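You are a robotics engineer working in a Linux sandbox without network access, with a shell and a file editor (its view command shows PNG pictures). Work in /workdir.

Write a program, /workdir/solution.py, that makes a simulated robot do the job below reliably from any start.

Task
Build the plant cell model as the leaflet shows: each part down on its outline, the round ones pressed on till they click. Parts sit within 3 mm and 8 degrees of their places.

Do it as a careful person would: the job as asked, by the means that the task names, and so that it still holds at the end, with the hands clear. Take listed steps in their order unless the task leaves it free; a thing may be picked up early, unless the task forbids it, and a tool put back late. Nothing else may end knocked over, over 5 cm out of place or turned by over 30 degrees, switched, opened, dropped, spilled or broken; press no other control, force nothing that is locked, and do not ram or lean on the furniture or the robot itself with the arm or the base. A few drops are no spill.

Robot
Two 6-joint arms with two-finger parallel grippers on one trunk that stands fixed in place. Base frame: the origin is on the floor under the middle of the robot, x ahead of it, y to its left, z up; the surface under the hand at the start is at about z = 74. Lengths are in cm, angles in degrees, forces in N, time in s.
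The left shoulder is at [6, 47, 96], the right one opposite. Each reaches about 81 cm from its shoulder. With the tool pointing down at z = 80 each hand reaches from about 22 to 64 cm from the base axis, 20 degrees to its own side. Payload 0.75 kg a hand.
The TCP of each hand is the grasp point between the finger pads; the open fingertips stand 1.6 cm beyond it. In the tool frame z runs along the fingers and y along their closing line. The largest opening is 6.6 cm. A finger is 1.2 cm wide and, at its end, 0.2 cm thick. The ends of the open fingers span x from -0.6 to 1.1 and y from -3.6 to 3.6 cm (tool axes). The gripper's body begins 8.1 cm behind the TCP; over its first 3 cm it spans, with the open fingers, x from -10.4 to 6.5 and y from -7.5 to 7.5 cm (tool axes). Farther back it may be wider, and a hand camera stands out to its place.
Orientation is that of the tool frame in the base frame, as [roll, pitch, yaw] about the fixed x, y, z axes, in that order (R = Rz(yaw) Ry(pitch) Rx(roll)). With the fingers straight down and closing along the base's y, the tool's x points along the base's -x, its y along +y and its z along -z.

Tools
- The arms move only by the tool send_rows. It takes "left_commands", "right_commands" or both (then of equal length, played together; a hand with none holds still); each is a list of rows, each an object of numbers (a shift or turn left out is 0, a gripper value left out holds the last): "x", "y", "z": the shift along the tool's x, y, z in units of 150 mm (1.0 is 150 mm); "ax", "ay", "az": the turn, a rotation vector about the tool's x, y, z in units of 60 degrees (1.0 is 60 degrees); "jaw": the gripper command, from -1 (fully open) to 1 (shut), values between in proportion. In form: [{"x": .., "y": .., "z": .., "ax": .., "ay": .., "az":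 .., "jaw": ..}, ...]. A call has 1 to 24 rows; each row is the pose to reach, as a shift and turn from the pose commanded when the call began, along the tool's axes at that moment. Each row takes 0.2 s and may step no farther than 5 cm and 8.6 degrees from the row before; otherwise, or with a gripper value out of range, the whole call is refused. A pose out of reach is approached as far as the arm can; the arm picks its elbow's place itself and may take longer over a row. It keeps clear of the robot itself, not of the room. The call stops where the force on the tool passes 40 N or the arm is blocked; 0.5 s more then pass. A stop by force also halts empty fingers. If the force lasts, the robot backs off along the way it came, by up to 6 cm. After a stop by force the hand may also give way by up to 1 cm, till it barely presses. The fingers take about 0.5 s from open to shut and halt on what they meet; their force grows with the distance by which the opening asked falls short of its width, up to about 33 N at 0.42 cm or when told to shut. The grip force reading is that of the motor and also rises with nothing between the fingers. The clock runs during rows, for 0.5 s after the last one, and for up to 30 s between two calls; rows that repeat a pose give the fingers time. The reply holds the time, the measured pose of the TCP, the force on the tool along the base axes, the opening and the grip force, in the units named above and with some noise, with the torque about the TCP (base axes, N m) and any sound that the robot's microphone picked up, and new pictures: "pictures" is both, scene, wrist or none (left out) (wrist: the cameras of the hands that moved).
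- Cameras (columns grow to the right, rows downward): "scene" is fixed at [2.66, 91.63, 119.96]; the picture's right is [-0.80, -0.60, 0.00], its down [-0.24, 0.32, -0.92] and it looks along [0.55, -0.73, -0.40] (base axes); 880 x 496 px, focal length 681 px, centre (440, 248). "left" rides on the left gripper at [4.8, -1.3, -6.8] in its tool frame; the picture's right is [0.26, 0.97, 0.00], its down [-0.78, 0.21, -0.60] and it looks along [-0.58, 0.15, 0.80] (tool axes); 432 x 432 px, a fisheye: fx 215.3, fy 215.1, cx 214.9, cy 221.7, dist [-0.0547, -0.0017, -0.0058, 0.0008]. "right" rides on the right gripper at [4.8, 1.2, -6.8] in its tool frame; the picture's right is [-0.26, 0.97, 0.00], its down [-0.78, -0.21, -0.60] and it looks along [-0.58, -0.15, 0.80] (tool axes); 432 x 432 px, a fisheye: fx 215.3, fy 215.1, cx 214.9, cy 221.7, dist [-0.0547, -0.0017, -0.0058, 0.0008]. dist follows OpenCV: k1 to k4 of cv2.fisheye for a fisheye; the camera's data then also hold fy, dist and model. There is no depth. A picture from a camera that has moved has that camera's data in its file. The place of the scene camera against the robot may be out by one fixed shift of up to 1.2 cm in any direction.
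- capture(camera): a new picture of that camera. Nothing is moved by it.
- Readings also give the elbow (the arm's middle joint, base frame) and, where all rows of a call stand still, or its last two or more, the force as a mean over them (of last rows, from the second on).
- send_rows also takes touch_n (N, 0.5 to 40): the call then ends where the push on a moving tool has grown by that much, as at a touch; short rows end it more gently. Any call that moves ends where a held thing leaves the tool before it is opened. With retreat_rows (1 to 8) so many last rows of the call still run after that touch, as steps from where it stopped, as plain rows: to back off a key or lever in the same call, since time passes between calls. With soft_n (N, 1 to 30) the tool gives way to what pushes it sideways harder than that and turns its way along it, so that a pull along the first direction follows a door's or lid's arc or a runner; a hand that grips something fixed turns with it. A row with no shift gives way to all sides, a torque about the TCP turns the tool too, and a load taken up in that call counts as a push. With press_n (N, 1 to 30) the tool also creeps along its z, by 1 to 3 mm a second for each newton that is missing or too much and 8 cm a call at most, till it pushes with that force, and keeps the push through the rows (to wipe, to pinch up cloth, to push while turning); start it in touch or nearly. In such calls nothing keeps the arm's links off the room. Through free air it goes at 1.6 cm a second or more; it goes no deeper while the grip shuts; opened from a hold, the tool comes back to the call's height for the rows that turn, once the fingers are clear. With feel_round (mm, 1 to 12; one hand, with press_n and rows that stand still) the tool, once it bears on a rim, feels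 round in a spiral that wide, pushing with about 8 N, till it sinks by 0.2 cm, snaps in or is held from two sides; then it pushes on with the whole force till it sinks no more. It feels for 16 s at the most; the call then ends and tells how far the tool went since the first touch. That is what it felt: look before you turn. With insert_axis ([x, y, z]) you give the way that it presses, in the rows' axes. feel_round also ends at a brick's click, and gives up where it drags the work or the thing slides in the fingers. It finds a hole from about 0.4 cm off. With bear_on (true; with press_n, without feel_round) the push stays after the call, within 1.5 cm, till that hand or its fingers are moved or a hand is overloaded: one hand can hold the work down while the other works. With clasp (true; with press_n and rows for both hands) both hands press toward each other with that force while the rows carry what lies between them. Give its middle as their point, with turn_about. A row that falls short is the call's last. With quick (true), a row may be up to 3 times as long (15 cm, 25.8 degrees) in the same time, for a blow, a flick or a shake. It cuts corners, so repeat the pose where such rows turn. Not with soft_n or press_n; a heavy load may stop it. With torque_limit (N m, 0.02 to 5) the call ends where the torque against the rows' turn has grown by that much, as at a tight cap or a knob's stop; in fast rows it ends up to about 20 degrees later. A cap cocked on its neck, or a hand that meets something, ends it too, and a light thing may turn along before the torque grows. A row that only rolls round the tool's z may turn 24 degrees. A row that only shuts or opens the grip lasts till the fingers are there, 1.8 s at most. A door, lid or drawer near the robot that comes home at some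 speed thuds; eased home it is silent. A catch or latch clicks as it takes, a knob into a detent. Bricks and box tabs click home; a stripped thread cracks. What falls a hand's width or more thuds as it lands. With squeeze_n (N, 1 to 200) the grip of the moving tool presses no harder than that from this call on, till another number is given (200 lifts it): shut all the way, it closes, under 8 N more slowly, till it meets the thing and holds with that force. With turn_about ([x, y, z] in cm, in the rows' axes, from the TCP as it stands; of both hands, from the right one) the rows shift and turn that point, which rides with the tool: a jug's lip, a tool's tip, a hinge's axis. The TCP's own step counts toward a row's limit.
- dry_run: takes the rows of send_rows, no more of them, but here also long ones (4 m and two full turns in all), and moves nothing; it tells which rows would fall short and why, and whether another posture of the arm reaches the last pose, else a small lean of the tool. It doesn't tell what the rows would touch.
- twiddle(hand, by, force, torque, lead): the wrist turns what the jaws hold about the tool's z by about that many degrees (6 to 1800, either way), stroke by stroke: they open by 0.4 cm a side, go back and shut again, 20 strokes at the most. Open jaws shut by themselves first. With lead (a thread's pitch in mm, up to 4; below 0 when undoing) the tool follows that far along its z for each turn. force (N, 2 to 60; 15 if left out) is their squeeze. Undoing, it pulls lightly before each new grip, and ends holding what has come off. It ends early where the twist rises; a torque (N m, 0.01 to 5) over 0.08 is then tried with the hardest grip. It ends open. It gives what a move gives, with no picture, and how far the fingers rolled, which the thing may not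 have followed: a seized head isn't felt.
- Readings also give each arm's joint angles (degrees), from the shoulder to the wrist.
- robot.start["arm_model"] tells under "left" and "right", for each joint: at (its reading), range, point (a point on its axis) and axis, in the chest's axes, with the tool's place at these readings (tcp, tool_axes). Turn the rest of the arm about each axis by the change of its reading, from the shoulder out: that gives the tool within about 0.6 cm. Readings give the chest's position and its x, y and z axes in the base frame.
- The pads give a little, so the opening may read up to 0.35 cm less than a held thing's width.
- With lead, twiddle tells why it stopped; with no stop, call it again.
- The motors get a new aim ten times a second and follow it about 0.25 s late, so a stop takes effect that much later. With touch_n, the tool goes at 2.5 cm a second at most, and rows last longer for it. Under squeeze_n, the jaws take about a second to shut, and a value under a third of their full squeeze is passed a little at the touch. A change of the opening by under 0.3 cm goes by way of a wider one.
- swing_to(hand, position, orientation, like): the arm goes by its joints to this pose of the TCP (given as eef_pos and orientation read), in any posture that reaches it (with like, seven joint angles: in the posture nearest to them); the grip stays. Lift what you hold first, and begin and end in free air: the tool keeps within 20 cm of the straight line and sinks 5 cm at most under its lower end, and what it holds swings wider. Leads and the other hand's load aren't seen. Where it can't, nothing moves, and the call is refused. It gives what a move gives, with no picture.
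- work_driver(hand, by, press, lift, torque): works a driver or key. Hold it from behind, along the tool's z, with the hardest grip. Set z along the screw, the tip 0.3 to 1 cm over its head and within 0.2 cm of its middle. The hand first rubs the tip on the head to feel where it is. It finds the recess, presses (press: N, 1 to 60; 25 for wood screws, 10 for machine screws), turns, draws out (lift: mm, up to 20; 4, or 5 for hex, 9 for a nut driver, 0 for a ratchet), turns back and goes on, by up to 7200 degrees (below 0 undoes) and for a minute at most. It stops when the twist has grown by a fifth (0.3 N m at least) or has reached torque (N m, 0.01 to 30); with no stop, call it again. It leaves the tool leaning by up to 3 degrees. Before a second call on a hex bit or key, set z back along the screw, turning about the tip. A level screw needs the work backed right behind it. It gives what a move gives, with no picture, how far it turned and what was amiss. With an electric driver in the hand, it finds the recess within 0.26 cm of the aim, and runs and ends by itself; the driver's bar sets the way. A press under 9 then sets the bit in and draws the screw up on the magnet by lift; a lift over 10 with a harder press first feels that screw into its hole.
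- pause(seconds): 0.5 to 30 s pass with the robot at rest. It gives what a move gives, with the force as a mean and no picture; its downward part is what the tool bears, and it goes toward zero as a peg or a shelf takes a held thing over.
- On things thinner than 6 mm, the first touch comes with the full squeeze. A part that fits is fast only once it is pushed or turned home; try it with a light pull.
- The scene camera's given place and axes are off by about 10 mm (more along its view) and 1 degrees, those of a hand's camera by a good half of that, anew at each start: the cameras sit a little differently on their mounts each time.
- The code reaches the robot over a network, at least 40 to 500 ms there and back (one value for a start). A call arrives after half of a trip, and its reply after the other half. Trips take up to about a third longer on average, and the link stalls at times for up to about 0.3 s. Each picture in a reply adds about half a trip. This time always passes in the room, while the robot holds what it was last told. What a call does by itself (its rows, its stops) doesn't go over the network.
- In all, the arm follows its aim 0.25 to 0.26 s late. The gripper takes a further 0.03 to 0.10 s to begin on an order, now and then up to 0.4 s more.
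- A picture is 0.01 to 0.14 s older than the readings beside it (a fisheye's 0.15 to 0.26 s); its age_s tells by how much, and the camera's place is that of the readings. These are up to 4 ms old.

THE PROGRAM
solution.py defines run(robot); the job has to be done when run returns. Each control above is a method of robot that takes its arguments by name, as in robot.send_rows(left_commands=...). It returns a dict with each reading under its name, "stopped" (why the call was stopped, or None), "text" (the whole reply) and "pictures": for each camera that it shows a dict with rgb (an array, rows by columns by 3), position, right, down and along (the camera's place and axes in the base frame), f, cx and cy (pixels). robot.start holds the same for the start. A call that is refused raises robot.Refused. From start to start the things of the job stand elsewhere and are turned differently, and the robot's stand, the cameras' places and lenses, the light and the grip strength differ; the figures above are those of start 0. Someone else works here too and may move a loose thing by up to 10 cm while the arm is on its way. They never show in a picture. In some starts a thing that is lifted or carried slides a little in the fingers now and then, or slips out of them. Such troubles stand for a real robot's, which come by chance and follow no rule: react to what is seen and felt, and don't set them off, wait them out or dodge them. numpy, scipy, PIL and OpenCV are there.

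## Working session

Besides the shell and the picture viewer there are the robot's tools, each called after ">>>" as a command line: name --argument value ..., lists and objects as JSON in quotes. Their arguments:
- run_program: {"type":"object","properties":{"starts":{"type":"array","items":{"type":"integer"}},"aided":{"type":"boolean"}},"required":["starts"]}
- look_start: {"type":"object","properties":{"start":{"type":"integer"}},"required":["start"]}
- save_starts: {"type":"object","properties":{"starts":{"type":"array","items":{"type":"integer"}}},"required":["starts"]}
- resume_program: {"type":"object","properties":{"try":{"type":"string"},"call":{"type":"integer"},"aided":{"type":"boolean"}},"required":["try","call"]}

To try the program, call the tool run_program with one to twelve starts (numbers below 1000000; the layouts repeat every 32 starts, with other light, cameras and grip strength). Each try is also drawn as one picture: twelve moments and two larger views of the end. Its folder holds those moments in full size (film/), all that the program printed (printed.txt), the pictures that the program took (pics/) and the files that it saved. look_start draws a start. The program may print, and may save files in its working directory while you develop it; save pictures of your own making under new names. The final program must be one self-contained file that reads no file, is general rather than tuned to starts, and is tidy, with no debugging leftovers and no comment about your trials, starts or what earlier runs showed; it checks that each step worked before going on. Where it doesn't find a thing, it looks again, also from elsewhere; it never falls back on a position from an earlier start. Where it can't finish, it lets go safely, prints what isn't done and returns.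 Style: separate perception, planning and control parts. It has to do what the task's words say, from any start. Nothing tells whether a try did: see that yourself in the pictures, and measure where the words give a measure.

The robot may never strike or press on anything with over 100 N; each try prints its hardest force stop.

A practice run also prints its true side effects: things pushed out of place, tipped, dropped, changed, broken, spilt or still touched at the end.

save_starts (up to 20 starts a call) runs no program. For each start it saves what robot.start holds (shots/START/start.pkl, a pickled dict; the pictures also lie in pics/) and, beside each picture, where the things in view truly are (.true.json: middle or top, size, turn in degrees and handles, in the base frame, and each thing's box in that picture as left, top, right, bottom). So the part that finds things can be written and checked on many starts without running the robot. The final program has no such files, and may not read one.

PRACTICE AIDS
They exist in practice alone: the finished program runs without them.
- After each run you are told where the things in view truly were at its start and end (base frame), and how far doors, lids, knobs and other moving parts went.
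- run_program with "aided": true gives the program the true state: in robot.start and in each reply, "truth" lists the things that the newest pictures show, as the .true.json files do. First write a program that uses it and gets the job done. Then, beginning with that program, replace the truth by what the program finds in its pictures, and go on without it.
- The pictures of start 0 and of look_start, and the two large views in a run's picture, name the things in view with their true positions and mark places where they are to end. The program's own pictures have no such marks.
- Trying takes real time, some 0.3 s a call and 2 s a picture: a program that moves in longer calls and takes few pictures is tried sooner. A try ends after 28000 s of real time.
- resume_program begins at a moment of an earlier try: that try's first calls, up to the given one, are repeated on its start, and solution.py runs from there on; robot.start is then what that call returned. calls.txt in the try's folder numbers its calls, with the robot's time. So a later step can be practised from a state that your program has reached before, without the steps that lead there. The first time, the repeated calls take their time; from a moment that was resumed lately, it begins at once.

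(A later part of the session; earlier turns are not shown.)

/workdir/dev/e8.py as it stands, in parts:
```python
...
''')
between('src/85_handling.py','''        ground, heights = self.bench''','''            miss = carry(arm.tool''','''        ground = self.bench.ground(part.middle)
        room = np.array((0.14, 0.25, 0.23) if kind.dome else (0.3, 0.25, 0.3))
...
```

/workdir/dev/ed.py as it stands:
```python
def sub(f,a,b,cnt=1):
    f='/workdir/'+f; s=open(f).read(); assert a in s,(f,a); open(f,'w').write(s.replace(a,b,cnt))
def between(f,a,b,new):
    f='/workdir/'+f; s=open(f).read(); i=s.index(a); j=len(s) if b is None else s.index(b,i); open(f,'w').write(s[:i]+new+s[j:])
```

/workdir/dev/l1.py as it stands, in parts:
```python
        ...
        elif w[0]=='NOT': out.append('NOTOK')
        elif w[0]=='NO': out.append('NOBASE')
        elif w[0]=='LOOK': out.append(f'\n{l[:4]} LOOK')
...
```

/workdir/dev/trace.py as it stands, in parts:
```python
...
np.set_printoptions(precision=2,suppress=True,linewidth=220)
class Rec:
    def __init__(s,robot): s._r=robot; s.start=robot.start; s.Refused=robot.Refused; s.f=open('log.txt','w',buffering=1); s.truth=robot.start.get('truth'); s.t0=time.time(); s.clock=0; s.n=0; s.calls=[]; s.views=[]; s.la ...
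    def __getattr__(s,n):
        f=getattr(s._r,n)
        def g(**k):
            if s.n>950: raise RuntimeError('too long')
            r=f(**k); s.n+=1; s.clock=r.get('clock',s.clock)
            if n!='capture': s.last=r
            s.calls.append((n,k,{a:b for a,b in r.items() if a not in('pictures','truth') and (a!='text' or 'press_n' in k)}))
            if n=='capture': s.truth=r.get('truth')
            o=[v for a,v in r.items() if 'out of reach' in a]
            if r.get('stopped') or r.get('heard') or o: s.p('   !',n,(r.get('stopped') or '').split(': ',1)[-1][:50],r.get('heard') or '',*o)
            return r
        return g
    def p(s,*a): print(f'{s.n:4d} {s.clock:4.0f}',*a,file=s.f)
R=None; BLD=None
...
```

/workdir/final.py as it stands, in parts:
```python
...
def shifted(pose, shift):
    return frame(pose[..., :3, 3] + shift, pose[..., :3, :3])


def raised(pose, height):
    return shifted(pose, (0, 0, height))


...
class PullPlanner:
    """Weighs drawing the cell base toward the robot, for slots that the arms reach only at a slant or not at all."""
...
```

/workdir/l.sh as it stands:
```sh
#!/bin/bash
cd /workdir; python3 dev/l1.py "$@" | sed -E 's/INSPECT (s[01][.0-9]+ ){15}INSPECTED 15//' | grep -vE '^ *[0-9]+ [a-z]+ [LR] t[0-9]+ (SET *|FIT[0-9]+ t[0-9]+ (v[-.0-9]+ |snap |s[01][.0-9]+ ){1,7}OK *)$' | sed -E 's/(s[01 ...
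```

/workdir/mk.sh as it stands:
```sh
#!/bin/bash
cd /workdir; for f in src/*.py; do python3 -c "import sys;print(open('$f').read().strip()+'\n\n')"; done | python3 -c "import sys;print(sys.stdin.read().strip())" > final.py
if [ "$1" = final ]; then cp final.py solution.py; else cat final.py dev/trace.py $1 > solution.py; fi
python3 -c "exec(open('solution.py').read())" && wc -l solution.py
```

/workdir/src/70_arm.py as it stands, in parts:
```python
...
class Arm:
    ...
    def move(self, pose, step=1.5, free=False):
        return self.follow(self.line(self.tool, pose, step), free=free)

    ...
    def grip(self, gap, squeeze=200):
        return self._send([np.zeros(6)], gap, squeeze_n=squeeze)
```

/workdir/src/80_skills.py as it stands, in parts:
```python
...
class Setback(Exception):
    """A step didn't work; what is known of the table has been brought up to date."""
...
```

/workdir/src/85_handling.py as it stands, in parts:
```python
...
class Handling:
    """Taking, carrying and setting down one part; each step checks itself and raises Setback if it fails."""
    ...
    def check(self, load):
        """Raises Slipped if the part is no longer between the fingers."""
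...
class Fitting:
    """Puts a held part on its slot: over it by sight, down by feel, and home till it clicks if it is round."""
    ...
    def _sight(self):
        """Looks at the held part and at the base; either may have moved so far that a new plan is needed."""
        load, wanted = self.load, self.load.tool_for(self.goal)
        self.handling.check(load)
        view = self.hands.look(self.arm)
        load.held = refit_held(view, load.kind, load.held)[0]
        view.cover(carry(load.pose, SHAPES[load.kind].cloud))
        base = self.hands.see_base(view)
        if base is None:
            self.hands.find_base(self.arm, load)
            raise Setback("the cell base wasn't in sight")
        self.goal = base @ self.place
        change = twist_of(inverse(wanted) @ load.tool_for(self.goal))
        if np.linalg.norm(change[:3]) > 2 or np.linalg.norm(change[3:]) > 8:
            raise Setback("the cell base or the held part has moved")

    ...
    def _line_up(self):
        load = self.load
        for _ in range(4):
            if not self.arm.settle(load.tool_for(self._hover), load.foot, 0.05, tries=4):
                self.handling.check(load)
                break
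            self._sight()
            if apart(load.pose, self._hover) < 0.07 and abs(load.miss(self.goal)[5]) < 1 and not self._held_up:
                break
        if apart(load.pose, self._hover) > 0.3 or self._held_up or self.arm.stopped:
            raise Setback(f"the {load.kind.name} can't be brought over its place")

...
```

```bash
cd /workdir/dev && python3 - <<'E'
from ed import *
sub('src/85_handling.py','''                self.handling.check(load)
                break
            self._sight()''','''                self.handling.check(load)
                raise Setback(f"the {self.arm.side} hand was stopped over the cell base")
            self._sight()''')
sub('src/85_handling.py',"> 0.3 or self._held_up or self.arm.stopped:","> 0.3 or self._held_up:")
sub('dev/trace.py','s.n>950','s.n>LIMIT')
sub('dev/trace.py','class Rec:','LIMIT=950\nclass Rec:')
E
cat > stress.py <<'E'
# ---- development only: ploughed parts and my own low drops ----
LIMIT=1000; RNG=None; DROPS=0
_best=PullPlanner.best
PullPlanner.best=lambda s: replace(_best(s),blockers=())
def _rng(arm):
    global RNG
    if RNG is None: RNG=np.random.default_rng(int(abs(arm.joints).sum()*1000)%9999)
    return RNG
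def _drop(load):
    arm=load.arm; R.p('DROPPED',load.kind.name); arm.grip(min(load.width+1,6.6)); arm.move(raised(arm.tool,4)); arm.grip(0); arm.stopped='the held thing left the tool'
_carry=Handling.carry
def _c(s,load,pose):
    if not hasattr(load,'tried'):
        load.tried=1
        if _rng(load.arm).random()<.08:
            load.arm.move(shifted(load.arm.tool,(.5,.5,1.3))); _drop(load); s.check(load)
    return _carry(s,load,pose)
Handling.carry=_c
_enter=Fitting._enter
def _e(s):
    global DROPS
    if DROPS<2 and not hasattr(s,'tried') and _rng(s.arm).random()<.12:
        DROPS+=1; s.arm.move(shifted(s.arm.tool,(*RNG.normal(0,.5,2),-.2))); _drop(s.load); s.handling.check(s.load)
    s.tried=1
    return _enter(s)
Fitting._enter=_e
E
cd .. && ./mk.sh dev/stress.py
```

```text
2451 solution.py
```

>>> run_program --starts '[128,97,100,102,103,109,110,111]' --aided true

```text
start 128: the program ran to its end; ended at 1827 s after 928 calls; force stops 0; side effects: none; picture: runs/019_start128/film.png
truly, at the start (base frame, cm): cell base middle [56.8, 11.7, 75.3], turned -95.0 degrees; blue vacuole middle [51.5, -14.9, 75.9], turned 162.0 degrees; green chloroplast middle [37.8, -1.7, 74.9], turned -10.0 degrees; green chloroplast middle [37.9, 47.6, 74.9], turned 82.0 degrees; green chloroplast middle [32.6, -20.1, 74.9], turned -150.0 degrees; orange mitochondrion middle [34.9, 35.1, 74.9], turned -164.0 degrees; orange mitochondrion middle [44.7, -31.6, 74.9], turned 8.0 degrees; orange mitochondrion middle [76.1, 50.3, 74.9], turned -48.0 degrees; pink golgi body middle [41.7, -8.6, 74.9], turned 176.0 degrees; teal reticulum middle [56.0, 35.6, 75.5], turned -133.0 degrees; yellow reticulum middle [50.7, 49.9, 75.5], turned -93.0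 degrees; purple nucleus middle [66.6, 35.6, 76.0], turned 31.0 degrees; red vesicle middle [58.5, 44.8, 75.5], turned -76.0 degrees; red vesicle middle [63.9, -9.3, 75.5], turned 47.0 degrees; white starch grain middle [39.6, -27.3, 75.0], turned -90.0 degrees; black nucleolus middle [76.8, 43.2, 74.8], turned -83.0 degrees
truly, at the end (base frame, cm): cell base middle [35.6, 12.1, 75.3], turned -93.0 degrees; blue vacuole middle [35.5, 8.9, 77.3], turned -93.0 degrees; green chloroplast middle [43.4, 15.8, 76.9], turned 95.0 degrees; green chloroplast middle [41.8, 3.9, 76.9], turned 72.0 degrees; green chloroplast middle [35.0, 0.8, 76.9], turned -3.0 degrees; orange mitochondrion middle [43.4, 21.7, 76.9], turned 117.0 degrees; orange mitochondrion middle [28.4, 5.3, 76.9], turned 75.0 degrees; orange mitochondrion middle [41.9, 9.9, 76.9], turned -76.0 degrees; pink golgi body middle [29.1, 11.6, 76.9], turned -83.0 degrees; teal reticulum middle [32.5, 21.0, 76.9], turned 79.0 degrees; yellow reticulum middle [28.3, 19.1, 76.9], turned -93.0 degrees; purple nucleus middle [37.9, 20.6, 77.5], turned -92.0 degrees; red vesicle middle [29.5, 1.4, 76.9], turned 117.0 degrees; red vesicle middle [31.6, 15.7, 76.9], turned -65.0 degrees; white starch grain middle [39.4, 15.5, 77.0], turned -74.0 degrees; black nucleolus middle [37.9, 20.6, 79.1], turned -64.0 degrees

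start 97: the program ran to its end; ended at 899 s after 503 calls; force stops 0; side effects: none; picture: runs/019_start97/film.png
truly, at the start (base frame, cm): cell base middle [51.0, 3.0, 75.3], turned -90.0 degrees; blue vacuole middle [60.9, -30.6, 75.9], turned 81.0 degrees; green chloroplast middle [34.5, -29.2, 74.9], turned -179.0 degrees; green chloroplast middle [56.6, 23.6, 75.5], turned 9.0 degrees; green chloroplast middle [36.0, -18.5, 74.9], turned 33.0 degrees; orange mitochondrion middle [31.2, -4.8, 74.9], turned 148.0 degrees; orange mitochondrion middle [41.1, -40.5, 74.9], turned 1.0 degrees; orange mitochondrion middle [49.9, 44.5, 74.9], turned 155.0 degrees; pink golgi body middle [47.6, -21.2, 75.5], turned 19.0 degrees; teal reticulum middle [27.2, 31.5, 74.9], turned -89.0 degrees; yellow reticulum middle [66.6, 47.8, 74.9], turned 64.0 degrees; purple nucleus middle [72.4, 32.4, 75.4], turned 89.0 degrees; red vesicle middle [36.9, 18.0, 74.9], turned -103.0 degrees; red vesicle middle [54.1, -33.0, 75.5], turned -137.0 degrees; white starch grain middle [64.3, -14.1, 75.0], turned -156.0 degrees; black nucleolus middle [56.9, 34.4, 75.4], turned 162.0 degrees
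truly, at the end (base frame, cm): cell base middle [36.8, 3.4, 75.3], turned -89.0 degrees; blue vacuole middle [36.9, 0.2, 77.3], turned 91.0 degrees; green chloroplast middle [37.0, -7.9, 76.9], turned -179.0 degrees; green chloroplast middle [44.3, 7.7, 76.9], turned -81.0 degrees; green chloroplast middle [43.5, -4.3, 76.9], turned 75.0 degrees; orange mitochondrion middle [43.2, 1.7, 76.9], turned 110.0 degrees; orange mitochondrion middle [30.2, -3.9, 76.9], turned 79.0 degrees; orange mitochondrion middle [43.9, 13.5, 76.9], turned 121.0 degrees; pink golgi body middle [30.2, 2.5, 76.9], turned 101.0 degrees; teal reticulum middle [33.1, 12.1, 76.9], turned -97.0 degrees; yellow reticulum middle [29.1, 9.9, 76.9], turned 91.0 degrees; purple nucleus middle [38.5, 12.0, 77.5], turned 153.0 degrees; red vesicle middle [32.6, 6.7, 76.9], turned 65.0 degrees; red vesicle middle [31.5, -7.7, 76.9], turned 89.0 degrees; white starch grain middle [40.4, 7.0, 77.0], turned -140.0 degrees; black nucleolus middle [38.5, 12.0, 79.1], turned 155.0 degrees

start 100: the program ran to its end; ended at 1312 s after 662 calls; force stops 0; side effects: none; picture: runs/019_start100/film.png
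truly, at the start (base frame, cm): cell base middle [51.0, -7.0, 75.3], turned -90.0 degrees; blue vacuole middle [61.0, -39.8, 75.9], turned -88.0 degrees; green chloroplast middle [31.4, -37.8, 74.9], turned -11.0 degrees; green chloroplast middle [51.9, 25.9, 75.5], turned 119.0 degrees; green chloroplast middle [35.0, -18.5, 74.9], turned -126.0 degrees; orange mitochondrion middle [33.6, 18.8, 74.9], turned -99.0 degrees; orange mitochondrion middle [29.5, -30.5, 74.9], turned -99.0 degrees; orange mitochondrion middle [44.6, 14.6, 75.5], turned 132.0 degrees; pink golgi body middle [40.7, -50.7, 74.9], turned 15.0 degrees; teal reticulum middle [43.3, 27.1, 75.5], turned -88.0 degrees; yellow reticulum middle [29.9, 11.5, 74.9], turned 53.0 degrees; purple nucleus middle [60.4, 24.7, 76.0], turned 126.0 degrees; red vesicle middle [48.2, 31.6, 75.5], turned -170.0 degrees; red vesicle middle [65.5, -22.0, 74.9], turned 92.0 degrees; white starch grain middle [52.4, -27.6, 75.6], turned -48.0 degrees; black nucleolus middle [47.1, 24.2, 75.4], turned 152.0 degrees
truly, at the end (base frame, cm): cell base middle [37.0, -7.4, 75.3], turned -90.0 degrees; blue vacuole middle [37.0, -10.6, 77.3], turned 90.0 degrees; green chloroplast middle [37.0, -18.7, 76.9], turned 0.0 degrees; green chloroplast middle [44.5, -3.2, 76.9], turned 98.0 degrees; green chloroplast middle [43.6, -15.2, 76.9], turned -105.0 degrees; orange mitochondrion middle [43.4, -9.2, 76.9], turned -70.0 degrees; orange mitochondrion middle [30.2, -14.6, 76.9], turned -102.0 degrees; orange mitochondrion middle [44.2, 2.6, 76.9], turned 119.0 degrees; pink golgi body middle [30.5, -8.1, 76.9], turned 100.0 degrees; teal reticulum middle [33.4, 1.4, 76.9], turned -98.0 degrees; yellow reticulum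 middle [29.4, -0.8, 76.9], turned -90.0 degrees; purple nucleus middle [38.8, 1.2, 77.5], turned 107.0 degrees; red vesicle middle [32.8, -4.0, 76.9], turned 88.0 degrees; red vesicle middle [31.5, -18.4, 76.9], turned -41.0 degrees; white starch grain middle [40.6, -3.8, 77.0], turned 27.0 degrees; black nucleolus middle [38.8, 1.2, 79.1], turned 1.0 degrees

start 102: the program ran to its end; ended at 2271 s after 1001 calls; force stops 1, the hardest at 40 N; side effects: none; picture: runs/019_start102/film.png
truly, at the start (base frame, cm): cell base middle [51.8, -18.3, 75.3], turned 87.0 degrees; blue vacuole middle [57.0, -51.5, 75.9], turned -5.0 degrees; green chloroplast middle [35.6, -33.4, 74.9], turned -153.0 degrees; green chloroplast middle [28.1, 12.3, 74.9], turned 47.0 degrees; green chloroplast middle [59.5, -42.0, 75.5], turned 5.0 degrees; orange mitochondrion middle [37.4, 26.7, 74.9], turned 57.0 degrees; orange mitochondrion middle [36.6, -23.4, 74.9], turned -77.0 degrees; orange mitochondrion middle [32.6, -8.2, 74.9], turned -56.0 degrees; pink golgi body middle [24.6, -37.4, 74.9], turned 88.0 degrees; teal reticulum middle [62.1, 15.2, 75.5], turned -80.0 degrees; yellow reticulum middle [34.7, 4.7, 74.9], turned -160.0 degrees; purple nucleus middle [68.7, 10.6, 75.4], turned -161.0 degrees; red vesicle middle [46.1, 31.4, 74.9], turned -112.0 degrees; red vesicle middle [51.5, -61.7, 74.9], turned -4.0 degrees; white starch grain middle [44.3, -47.8, 75.6], turned 106.0 degrees; black nucleolus middle [56.4, 8.4, 75.4], turned -30.0 degrees
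truly, at the end (base frame, cm): cell base middle [37.1, -18.4, 75.3], turned 87.0 degrees; blue vacuole middle [57.2, -51.6, 75.9], turned -6.0 degrees; green chloroplast middle [37.8, -7.2, 76.9], turned 177.0 degrees; green chloroplast middle [31.0, -10.3, 76.9], turned 72.0 degrees; green chloroplast middle [29.4, -22.2, 76.9], turned 95.0 degrees; orange mitochondrion middle [30.8, -16.3, 76.9], turned -73.0 degrees; orange mitochondrion middle [44.3, -11.6, 76.9], turned 75.0 degrees; orange mitochondrion middle [29.4, -28.0, 76.9], turned 117.0 degrees; pink golgi body middle [43.8, -18.0, 76.9], turned 96.0 degrees; teal reticulum middle [40.3, -27.4, 76.9], turned -101.0 degrees; yellow reticulum middle [44.4, -25.5, 76.9], turned -93.0 degrees; purple nucleus middle [34.8, -26.9, 77.5], turned 140.0 degrees; red vesicle middle [43.2, -7.8, 76.9], turned 22.0 degrees; red vesicle middle [41.1, -22.1, 76.9], turned -67.0 degrees; white starch grain middle [33.3, -21.8, 77.0], turned 118.0 degrees; black nucleolus middle [31.2, -25.3, 76.9], turned 61.0 degrees
CRASH

start 103: the program ran to its end; ended at 1645 s after 767 calls; force stops 5, the hardest at 52 N; side effects: none; picture: runs/019_start103/film.png
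truly, at the start (base frame, cm): cell base middle [51.4, 1.8, 75.3], turned -90.0 degrees; blue vacuole middle [60.3, -29.7, 75.9], turned 82.0 degrees; green chloroplast middle [32.3, 4.0, 74.9], turned 114.0 degrees; green chloroplast middle [59.1, 34.4, 75.5], turned 156.0 degrees; green chloroplast middle [31.0, -34.7, 74.9], turned -61.0 degrees; orange mitochondrion middle [49.2, 40.8, 75.5], turned -27.0 degrees; orange mitochondrion middle [40.9, -39.5, 74.9], turned 62.0 degrees; orange mitochondrion middle [25.0, 25.4, 74.9], turned 31.0 degrees; pink golgi body middle [31.5, -10.6, 74.9], turned 90.0 degrees; teal reticulum middle [42.8, 51.1, 74.9], turned -98.0 degrees; yellow reticulum middle [38.6, 43.5, 74.9], turned 86.0 degrees; purple nucleus middle [59.5, 28.5, 76.0], turned -90.0 degrees; red vesicle middle [37.3, 10.0, 74.9], turned -65.0 degrees; red vesicle middle [55.5, -16.7, 75.5], turned 97.0 degrees; white starch grain middle [68.6, -38.7, 75.0], turned -50.0 degrees; black nucleolus middle [45.5, 26.3, 75.4], turned -42.0 degrees
truly, at the end (base frame, cm): cell base middle [37.9, 2.3, 75.3], turned -90.0 degrees; blue vacuole middle [38.0, -0.9, 77.3], turned 91.0 degrees; green chloroplast middle [38.0, -9.0, 76.9], turned -180.0 degrees; green chloroplast middle [45.4, 6.6, 76.9], turned 98.0 degrees; green chloroplast middle [44.6, -5.4, 76.9], turned -104.0 degrees; orange mitochondrion middle [45.0, 12.4, 76.9], turned -59.0 degrees; orange mitochondrion middle [31.2, -4.9, 76.9], turned 79.0 degrees; orange mitochondrion middle [44.3, 0.5, 76.9], turned 111.0 degrees; pink golgi body middle [31.3, 1.5, 76.9], turned -79.0 degrees; teal reticulum middle [34.2, 11.0, 76.9], turned 82.0 degrees; yellow reticulum middle [30.2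, 8.8, 76.9], turned -90.0 degrees; purple nucleus middle [39.6, 10.9, 77.5], turned 61.0 degrees; red vesicle middle [33.7, 5.7, 76.9], turned 64.0 degrees; red vesicle middle [32.5, -8.7, 76.9], turned -102.0 degrees; white starch grain middle [41.5, 5.9, 77.0], turned -24.0 degrees; black nucleolus middle [39.6, 10.9, 79.1], turned -41.0 degrees

start 109: the program ran to its end; ended at 1542 s after 768 calls; force stops 0; side effects: none; picture: runs/019_start109/film.png
truly, at the start (base frame, cm): cell base middle [49.4, 0.9, 75.3], turned -89.0 degrees; blue vacuole middle [60.1, -21.5, 75.9], turned -102.0 degrees; green chloroplast middle [29.7, -31.1, 74.9], turned -68.0 degrees; green chloroplast middle [37.7, 45.0, 74.9], turned 63.0 degrees; green chloroplast middle [49.6, -44.6, 74.9], turned -16.0 degrees; orange mitochondrion middle [27.8, 30.7, 74.9], turned 142.0 degrees; orange mitochondrion middle [39.2, -41.2, 74.9], turned 130.0 degrees; orange mitochondrion middle [58.3, 35.4, 75.5], turned 110.0 degrees; pink golgi body middle [59.3, -33.1, 75.5], turned 75.0 degrees; teal reticulum middle [58.5, 27.6, 75.5], turned 87.0 degrees; yellow reticulum middle [43.2, 45.2, 74.9], turned -21.0 degrees; purple nucleus middle [52.4, 32.9, 76.0], turned -177.0 degrees; red vesicle middle [66.3, 34.0, 74.9], turned 166.0 degrees; red vesicle middle [54.8, -31.3, 75.5], turned 80.0 degrees; white starch grain middle [49.9, -22.1, 75.6], turned -113.0 degrees; black nucleolus middle [29.6, 11.4, 74.8], turned 140.0 degrees
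truly, at the end (base frame, cm): cell base middle [37.5, 1.3, 75.3], turned -88.0 degrees; blue vacuole middle [60.1, -21.5, 75.9], turned -102.0 degrees; green chloroplast middle [29.7, -31.1, 74.9], turned -68.0 degrees; green chloroplast middle [37.7, 45.0, 74.9], turned 63.0 degrees; green chloroplast middle [49.6, -44.6, 74.9], turned -16.0 degrees; orange mitochondrion middle [44.4, 11.5, 76.9], turned 122.0 degrees; orange mitochondrion middle [28.7, -20.0, 74.8], turned 148.0 degrees; orange mitochondrion middle [43.9, -0.3, 76.9], turned 112.0 degrees; pink golgi body middle [30.9, 0.3, 76.9], turned -78.0 degrees; teal reticulum middle [33.7, 10.0, 76.9], turned -96.0 degrees; yellow reticulum middle [29.6, 7.7, 76.9], turned -89.0 degrees; purple nucleus middle [52.4, 32.9, 76.0], turned -177.0 degrees; red vesicle middle [33.2, 4.6, 76.9], turned 123.0 degrees; red vesicle middle [32.3, -9.9, 76.9], turned -144.0 degrees; white starch grain middle [41.0, 5.0, 77.0], turned -53.0 degrees; black nucleolus middle [25.3, 11.0, 74.8], turned 148.0 degrees
Stopped, because the fingers didn't get round the mitochondrion.
Not in place: mitochondrion, chloroplast, chloroplast, chloroplast, nucleus, nucleolus, vacuole

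start 110: the program ran to its end; ended at 1343 s after 599 calls; force stops 0; side effects: none; picture: runs/019_start110/film.png
truly, at the start (base frame, cm): cell base middle [52.8, 7.4, 75.3], turned -89.0 degrees; blue vacuole middle [43.6, -18.3, 75.9], turned 90.0 degrees; green chloroplast middle [35.1, -13.6, 74.9], turned -120.0 degrees; green chloroplast middle [74.0, 34.7, 74.9], turned 64.0 degrees; green chloroplast middle [39.1, -34.3, 74.9], turned 130.0 degrees; orange mitochondrion middle [32.7, 31.6, 74.9], turned -10.0 degrees; orange mitochondrion middle [60.0, -40.3, 74.9], turned 102.0 degrees; orange mitochondrion middle [48.9, 43.2, 75.5], turned 103.0 degrees; pink golgi body middle [50.4, -19.8, 75.5], turned -89.0 degrees; teal reticulum middle [52.8, 31.6, 75.5], turned -103.0 degrees; yellow reticulum middle [23.5, 32.1, 74.9], turned -22.0 degrees; purple nucleus middle [35.0, 14.5, 75.4], turned 128.0 degrees; red vesicle middle [60.9, 34.6, 75.5], turned 157.0 degrees; red vesicle middle [29.1, -18.2, 74.9], turned -116.0 degrees; white starch grain middle [48.6, -35.9, 75.0], turned -38.0 degrees; black nucleolus middle [61.5, 25.5, 74.8], turned -140.0 degrees
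truly, at the end (base frame, cm): cell base middle [37.4, 7.6, 75.3], turned -89.0 degrees; blue vacuole middle [43.6, -18.3, 75.9], turned 90.0 degrees; green chloroplast middle [35.1, -13.6, 74.9], turned -120.0 degrees; green chloroplast middle [74.0, 34.7, 74.9], turned 64.0 degrees; green chloroplast middle [39.1, -34.3, 74.9], turned 130.0 degrees; orange mitochondrion middle [43.1, 16.3, 76.8], turned -58.0 degrees; orange mitochondrion middle [60.0, -40.3, 74.9], turned 102.0 degrees; orange mitochondrion middle [44.4, 17.7, 76.9], turned -59.0 degrees; pink golgi body middle [30.9, 6.7, 76.9], turned -78.0 degrees; teal reticulum middle [33.6, 16.3, 76.9], turned 83.0 degrees; yellow reticulum middle [29.6, 14.0, 76.9], turned -89.0 degrees; purple nucleus middle [23.8, 14.3, 75.4], turned 125.0 degrees; red vesicle middle [33.1, 10.9, 76.9], turned -96.0 degrees; red vesicle middle [32.1, -3.6, 76.9], turned 3.0 degrees; white starch grain middle [40.9, 11.2, 77.0], turned 101.0 degrees; black nucleolus middle [61.5, 25.5, 74.8], turned -140.0 degrees
Stopped, because the mitochondrion is out of reach.
Not in place: mitochondrion, mitochondrion, chloroplast, chloroplast, chloroplast, nucleus, nucleolus, vacuole

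start 111: the program ran to its end; ended at 1739 s after 1026 calls; force stops 2, the hardest at 50 N; side effects: none; picture: runs/019_start111/film.png
truly, at the start (base frame, cm): cell base middle [52.8, 4.0, 75.3], turned -92.0 degrees; blue vacuole middle [31.1, -29.1, 75.3], turned -121.0 degrees; green chloroplast middle [43.1, -18.0, 75.5], turned -165.0 degrees; green chloroplast middle [31.0, 12.8, 74.9], turned -7.0 degrees; green chloroplast middle [31.1, -16.6, 74.9], turned 73.0 degrees; orange mitochondrion middle [36.4, 19.8, 74.9], turned -100.0 degrees; orange mitochondrion middle [65.5, -31.0, 74.9], turned -83.0 degrees; orange mitochondrion middle [48.4, 31.6, 75.5], turned 74.0 degrees; pink golgi body middle [59.1, -39.9, 74.9], turned 89.0 degrees; teal reticulum middle [28.6, 36.4, 74.9], turned 9.0 degrees; yellow reticulum middle [25.4, 25.2, 74.9], turned 161.0 degrees; purple nucleus middle [74.2, 34.9, 75.4], turned -66.0 degrees; red vesicle middle [52.8, 37.6, 75.5], turned -14.0 degrees; red vesicle middle [62.9, -38.4, 74.9], turned -112.0 degrees; white starch grain middle [37.1, -13.0, 75.0], turned 172.0 degrees; black nucleolus middle [37.2, 5.5, 74.8], turned -176.0 degrees
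truly, at the end (base frame, cm): cell base middle [37.8, 4.2, 75.3], turned -92.0 degrees; blue vacuole middle [31.1, -29.1, 75.3], turned -121.0 degrees; green chloroplast middle [44.2, -3.8, 76.9], turned -107.0 degrees; green chloroplast middle [45.4, 8.2, 76.9], turned -84.0 degrees; green chloroplast middle [37.5, -7.1, 76.9], turned -2.0 degrees; orange mitochondrion middle [45.3, 14.0, 76.9], turned 118.0 degrees; orange mitochondrion middle [30.8, -2.7, 76.9], turned 76.0 degrees; orange mitochondrion middle [44.1, 2.2, 76.9], turned -72.0 degrees; pink golgi body middle [31.2, 3.7, 76.9], turned -81.0 degrees; teal reticulum middle [34.5, 13.1, 76.9], turned -100.0 degrees; yellow reticulum middle [30.3, 11.1, 76.9], turned 88.0 degrees; purple nucleus middle [39.9, 12.8, 77.5], turned 158.0 degrees; red vesicle middle [33.7, 7.8, 76.9], turned 0.0 degrees; red vesicle middle [31.9, -6.6, 76.9], turned 36.0 degrees; white starch grain middle [41.5, 7.7, 77.0], turned 110.0 degrees; black nucleolus middle [36.5, 13.3, 78.0], turned -164.0 degrees
CRASH
```

```bash
cd /workdir; sed -i "s/        elif w\[0\]=='NO': out.append('NOBASE')/        elif w[0]=='NO': out.append('NB')/" dev/l1.py; grep -h "Error" runs/019_*/log.txt; W=200 ./l.sh 019_start128 019_start97 019_start100 019_start103 | sed -E 's/(NB )+//g; s/the (cell base or the held part|fingers didn.t get round the|grip on the) /\1~/g' | grep -v "LOOK *$" | cut -c1-150 | head -70
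```

```text
    if s.n>LIMIT: raise RuntimeError('too long')
RuntimeError: too long
    if s.n>LIMIT: raise RuntimeError('too long')
RuntimeError: too long
== 019_start128 pull 21.7 left pulled 
  87 starch L t10 FIT0 t9 DROPPED starch grain SB(115):the starch grain slipped out 
 117 starch L t0 SB(126):grip on the~starch grain didn't hold 
 126 starch L t0 FIT0 t0 v.93 v.98 v.95 v.60 v.59 F v.45 v.03 snap F pop NOTOK 
 209 vesicl R t35 FIT1 t35 v.41 snap v-.04 pop NOTOK 
 230 vesicl L t0 SB(242):grip on the~vesicle didn't hold 
 326 golgi R t20 FIT5 t20 DROPPED golgi body SB(341):the golgi body slipped out 
 343 golgi R t20 SB(350):fingers didn't get round the~golgi body 
 352 golgi R t20 FIT5 t20 [inhand 368 -.25,.07,-.02,-1.22,-16.17,.97] SB(368):cell base or the held part~has moved SET 
 426 mitoch L t0 FIT7 t0 DROPPED mitochondrion SB(449):the mitochondrion slipped out SB(449):the mitochondrion is out of reach 
 451 mitoch L t0 SB(453):the mitochondrion has moved 
 453 mitoch L t0 SB(459):fingers didn't get round the~mitochondrion pull 0.0 None 
 476 mitoch L t0 SB(479):the mitochondrion has moved 
 479 mitoch L t0 SB(488):fingers didn't get round the~mitochondrion SB(488):the mitochondrion is out of reach 
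 504 mitoch L t0 SB(510):fingers didn't get round the~mitochondrion 
 518 mitoch L t0 SB(524):fingers didn't get round the~mitochondrion pull 0.0 None 
 541 mitoch L t0 SB(559):fingers didn't get round the~mitochondrion 
 559 mitoch L t0 SB(565):fingers didn't get round the~mitochondrion 
 565 mitoch L t30 SB(567):the mitochondrion wasn't seen where it was 
 567 mitoch L t20 SB(569):the mitochondrion wasn't seen where it was 
 571 mitoch L t0 SB(580):fingers didn't get round the~mitochondrion pull 0.0 None 
 597 mitoch L t0 SB(600):the mitochondrion has moved 
 600 mitoch L t0 SB(608):grip on the~mitochondrion didn't hold 
 608 mitoch L t0 SB(615):fingers didn't get round the~mitochondrion SB(615):the mitochondrion is out of reach 
 625 mitoch L t0 SB(634):grip on the~mitochondrion didn't hold pull 0.0 None 
 651 mitoch L t0 SB(655):the mitochondrion has moved 
 655 mitoch L t0 SB(657):the mitochondrion has moved 
 657 mitoch L t0 SB(666):grip on the~mitochondrion didn't hold 
 666 mitoch L t0 FIT7 t0 v.62 v.59 v.70 v.68 F s0.93 OK 
 732 chloro R t0 SB(747):fingers didn't get round the~chloroplast 
 928 1827 END placed 15 real 2345 cpu 310 pics 303
== 019_start97 pull 15.3 left pulled 
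  73 vesicl L t0 SB(76):the vesicle wasn't seen where it was 
 192 mitoch L t10 SB(197):the mitochondrion wasn't seen where it was 
 224 mitoch L t0 SB(240):fingers didn't get round the~mitochondrion 
 252 mitoch L t10 FIT7 t10 v.36 v.44 v.36 v.40 v.41 v.34 v-.03 s0.93 OK 
 503  899 END placed 15 real 1270 cpu 120 pics 159
== 019_start100 pull 14.6 right pulled 
  74 vesicl L t10 FIT1 t10 v.48 v.46 v.47 F v.38 snap v-.13 OK 
 198 golgi R t10 SB(201):the golgi body wasn't seen where it was 
 222 mitoch L t15 SB(227):the mitochondrion has moved 
 263 mitoch L t30 SB(265):the mitochondrion has moved 
 265 mitoch L t30 FIT7 t30 v.81 v.76 v.72 v.73 F v.55 v.58 F v.68 F SB(361):the mitochondrion wouldn't go down SET 
 420 chloro R t10 SB(422):the chloroplast wasn't seen where it was 
 422 chloro L t20 FIT9 t20 v.65 v.92 v.98 v.52 v.88 F v.51 v.49 F s0.94 OK 
 550 nucleu L t10 FIT12 t10 v.49 v.34 snap v-.03 pop NOTOK 
 662 1312 END placed 15 real 1761 cpu 133 pics 193
== 019_start103 pull 14.7 left pulled 
  76 vesicl L t0 SB(79):the vesicle wasn't seen where it was 
 133 vesicl L t10 !142 row 1 (row 1: the arm would SB(145):fingers didn't get round the~vesicle 
 145 vesicl L t15 !150 row 3 (row 3: the arm would SB(153):fingers didn't get round the~vesicle 
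 153 vesicl L t15 !158 row 3 (row 3: the arm would SB(161):fingers didn't get round the~vesicle 
 161 vesicl L t15 !166 row 4 (row 4: the arm would SB(169):fingers didn't get round the~vesicle pull 0.0 None 
 188 vesicl L t0 SB(192):the vesicle wasn't seen where it was 
 194 vesicl L t25 SB(197):the vesicle wasn't seen where it was 
 200 vesicl L t0 !203 the force on the tool passed its SB(206):fingers didn't get round the~vesicle 
 206 vesicl L t15 SB(211):the vesicle wasn't seen where it was 
 213 vesicl L t0 !216 the force on the tool passed its SB(219):fingers didn't get round the~vesicle pull 0.0 None 
 238 vesicl L t10 SB(242):the vesicle wasn't seen where it was 
 244 vesicl L t0 !253 the force on the tool passed its SB(256):fingers didn't get round the~vesicle 
 256 vesicl L t0 !262 the force on the tool passed its SB(265):fingers didn't get round the~vesicle 
 265 vesicl L t0 SB(270):the vesicle wasn't seen where it was 
 272 vesicl L t0 !275 the force on the tool passed its SB(278):fingers didn't get round the~vesicle pull 0.0 None 
 471 mitoch R t0 FIT8 t0 DROPPED mitochondrion SB(491):the mitochondrion slipped out 
 605 chloro R t0 FIT11 t0 DROPPED chloroplast SB(628):the chloroplast slipped out 
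 630 chloro R t0 FIT11 t0 [inhand 643 .61,.08,1.02,-1.02,8.91,3.08] SB(643):cell base or the held part~has moved SET 
 702 vacuol R t10 FIT14 t10 !712 the held thing left the tool; the SB(714):the vacuole slipped out 
 720 vacuol R t10 FIT14 t10 !728 the held thing left the tool; the SB(730):the vacuole slipped out 
 767 1645 END placed 15 real 2066 cpu 322 pics 251
```

```bash
cd /workdir && ls && wc -l src/*.py && ls runs | tail -30
```

```text
dev
final.py
l.sh
mk.sh
pics
runs
shots
solution.py
src
start0
v
    13 src/00_head.py
    96 src/10_kit.py
   137 src/20_geom.py
   231 src/30_view.py
   135 src/32_base.py
   109 src/34_part.py
   199 src/36_find.py
    76 src/38_terrain.py
    75 src/40_bench.py
   141 src/50_kin.py
   334 src/60_plan.py
   202 src/70_arm.py
   178 src/80_skills.py
   289 src/85_handling.py
   107 src/90_main.py
  2322 total
017_start32
017_start33
017_start36
017_start37
017_start39
017_start41
017_start43
017_start45
017_start46
017_start47
018_start45
018_start66
018_start70
018_start72
018_start73
018_start74
018_start75
018_start76
018_start77
018_start78
018_start79
018_start96
019_start100
019_start102
019_start103
019_start109
019_start110
019_start111
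019_start128
019_start97
```

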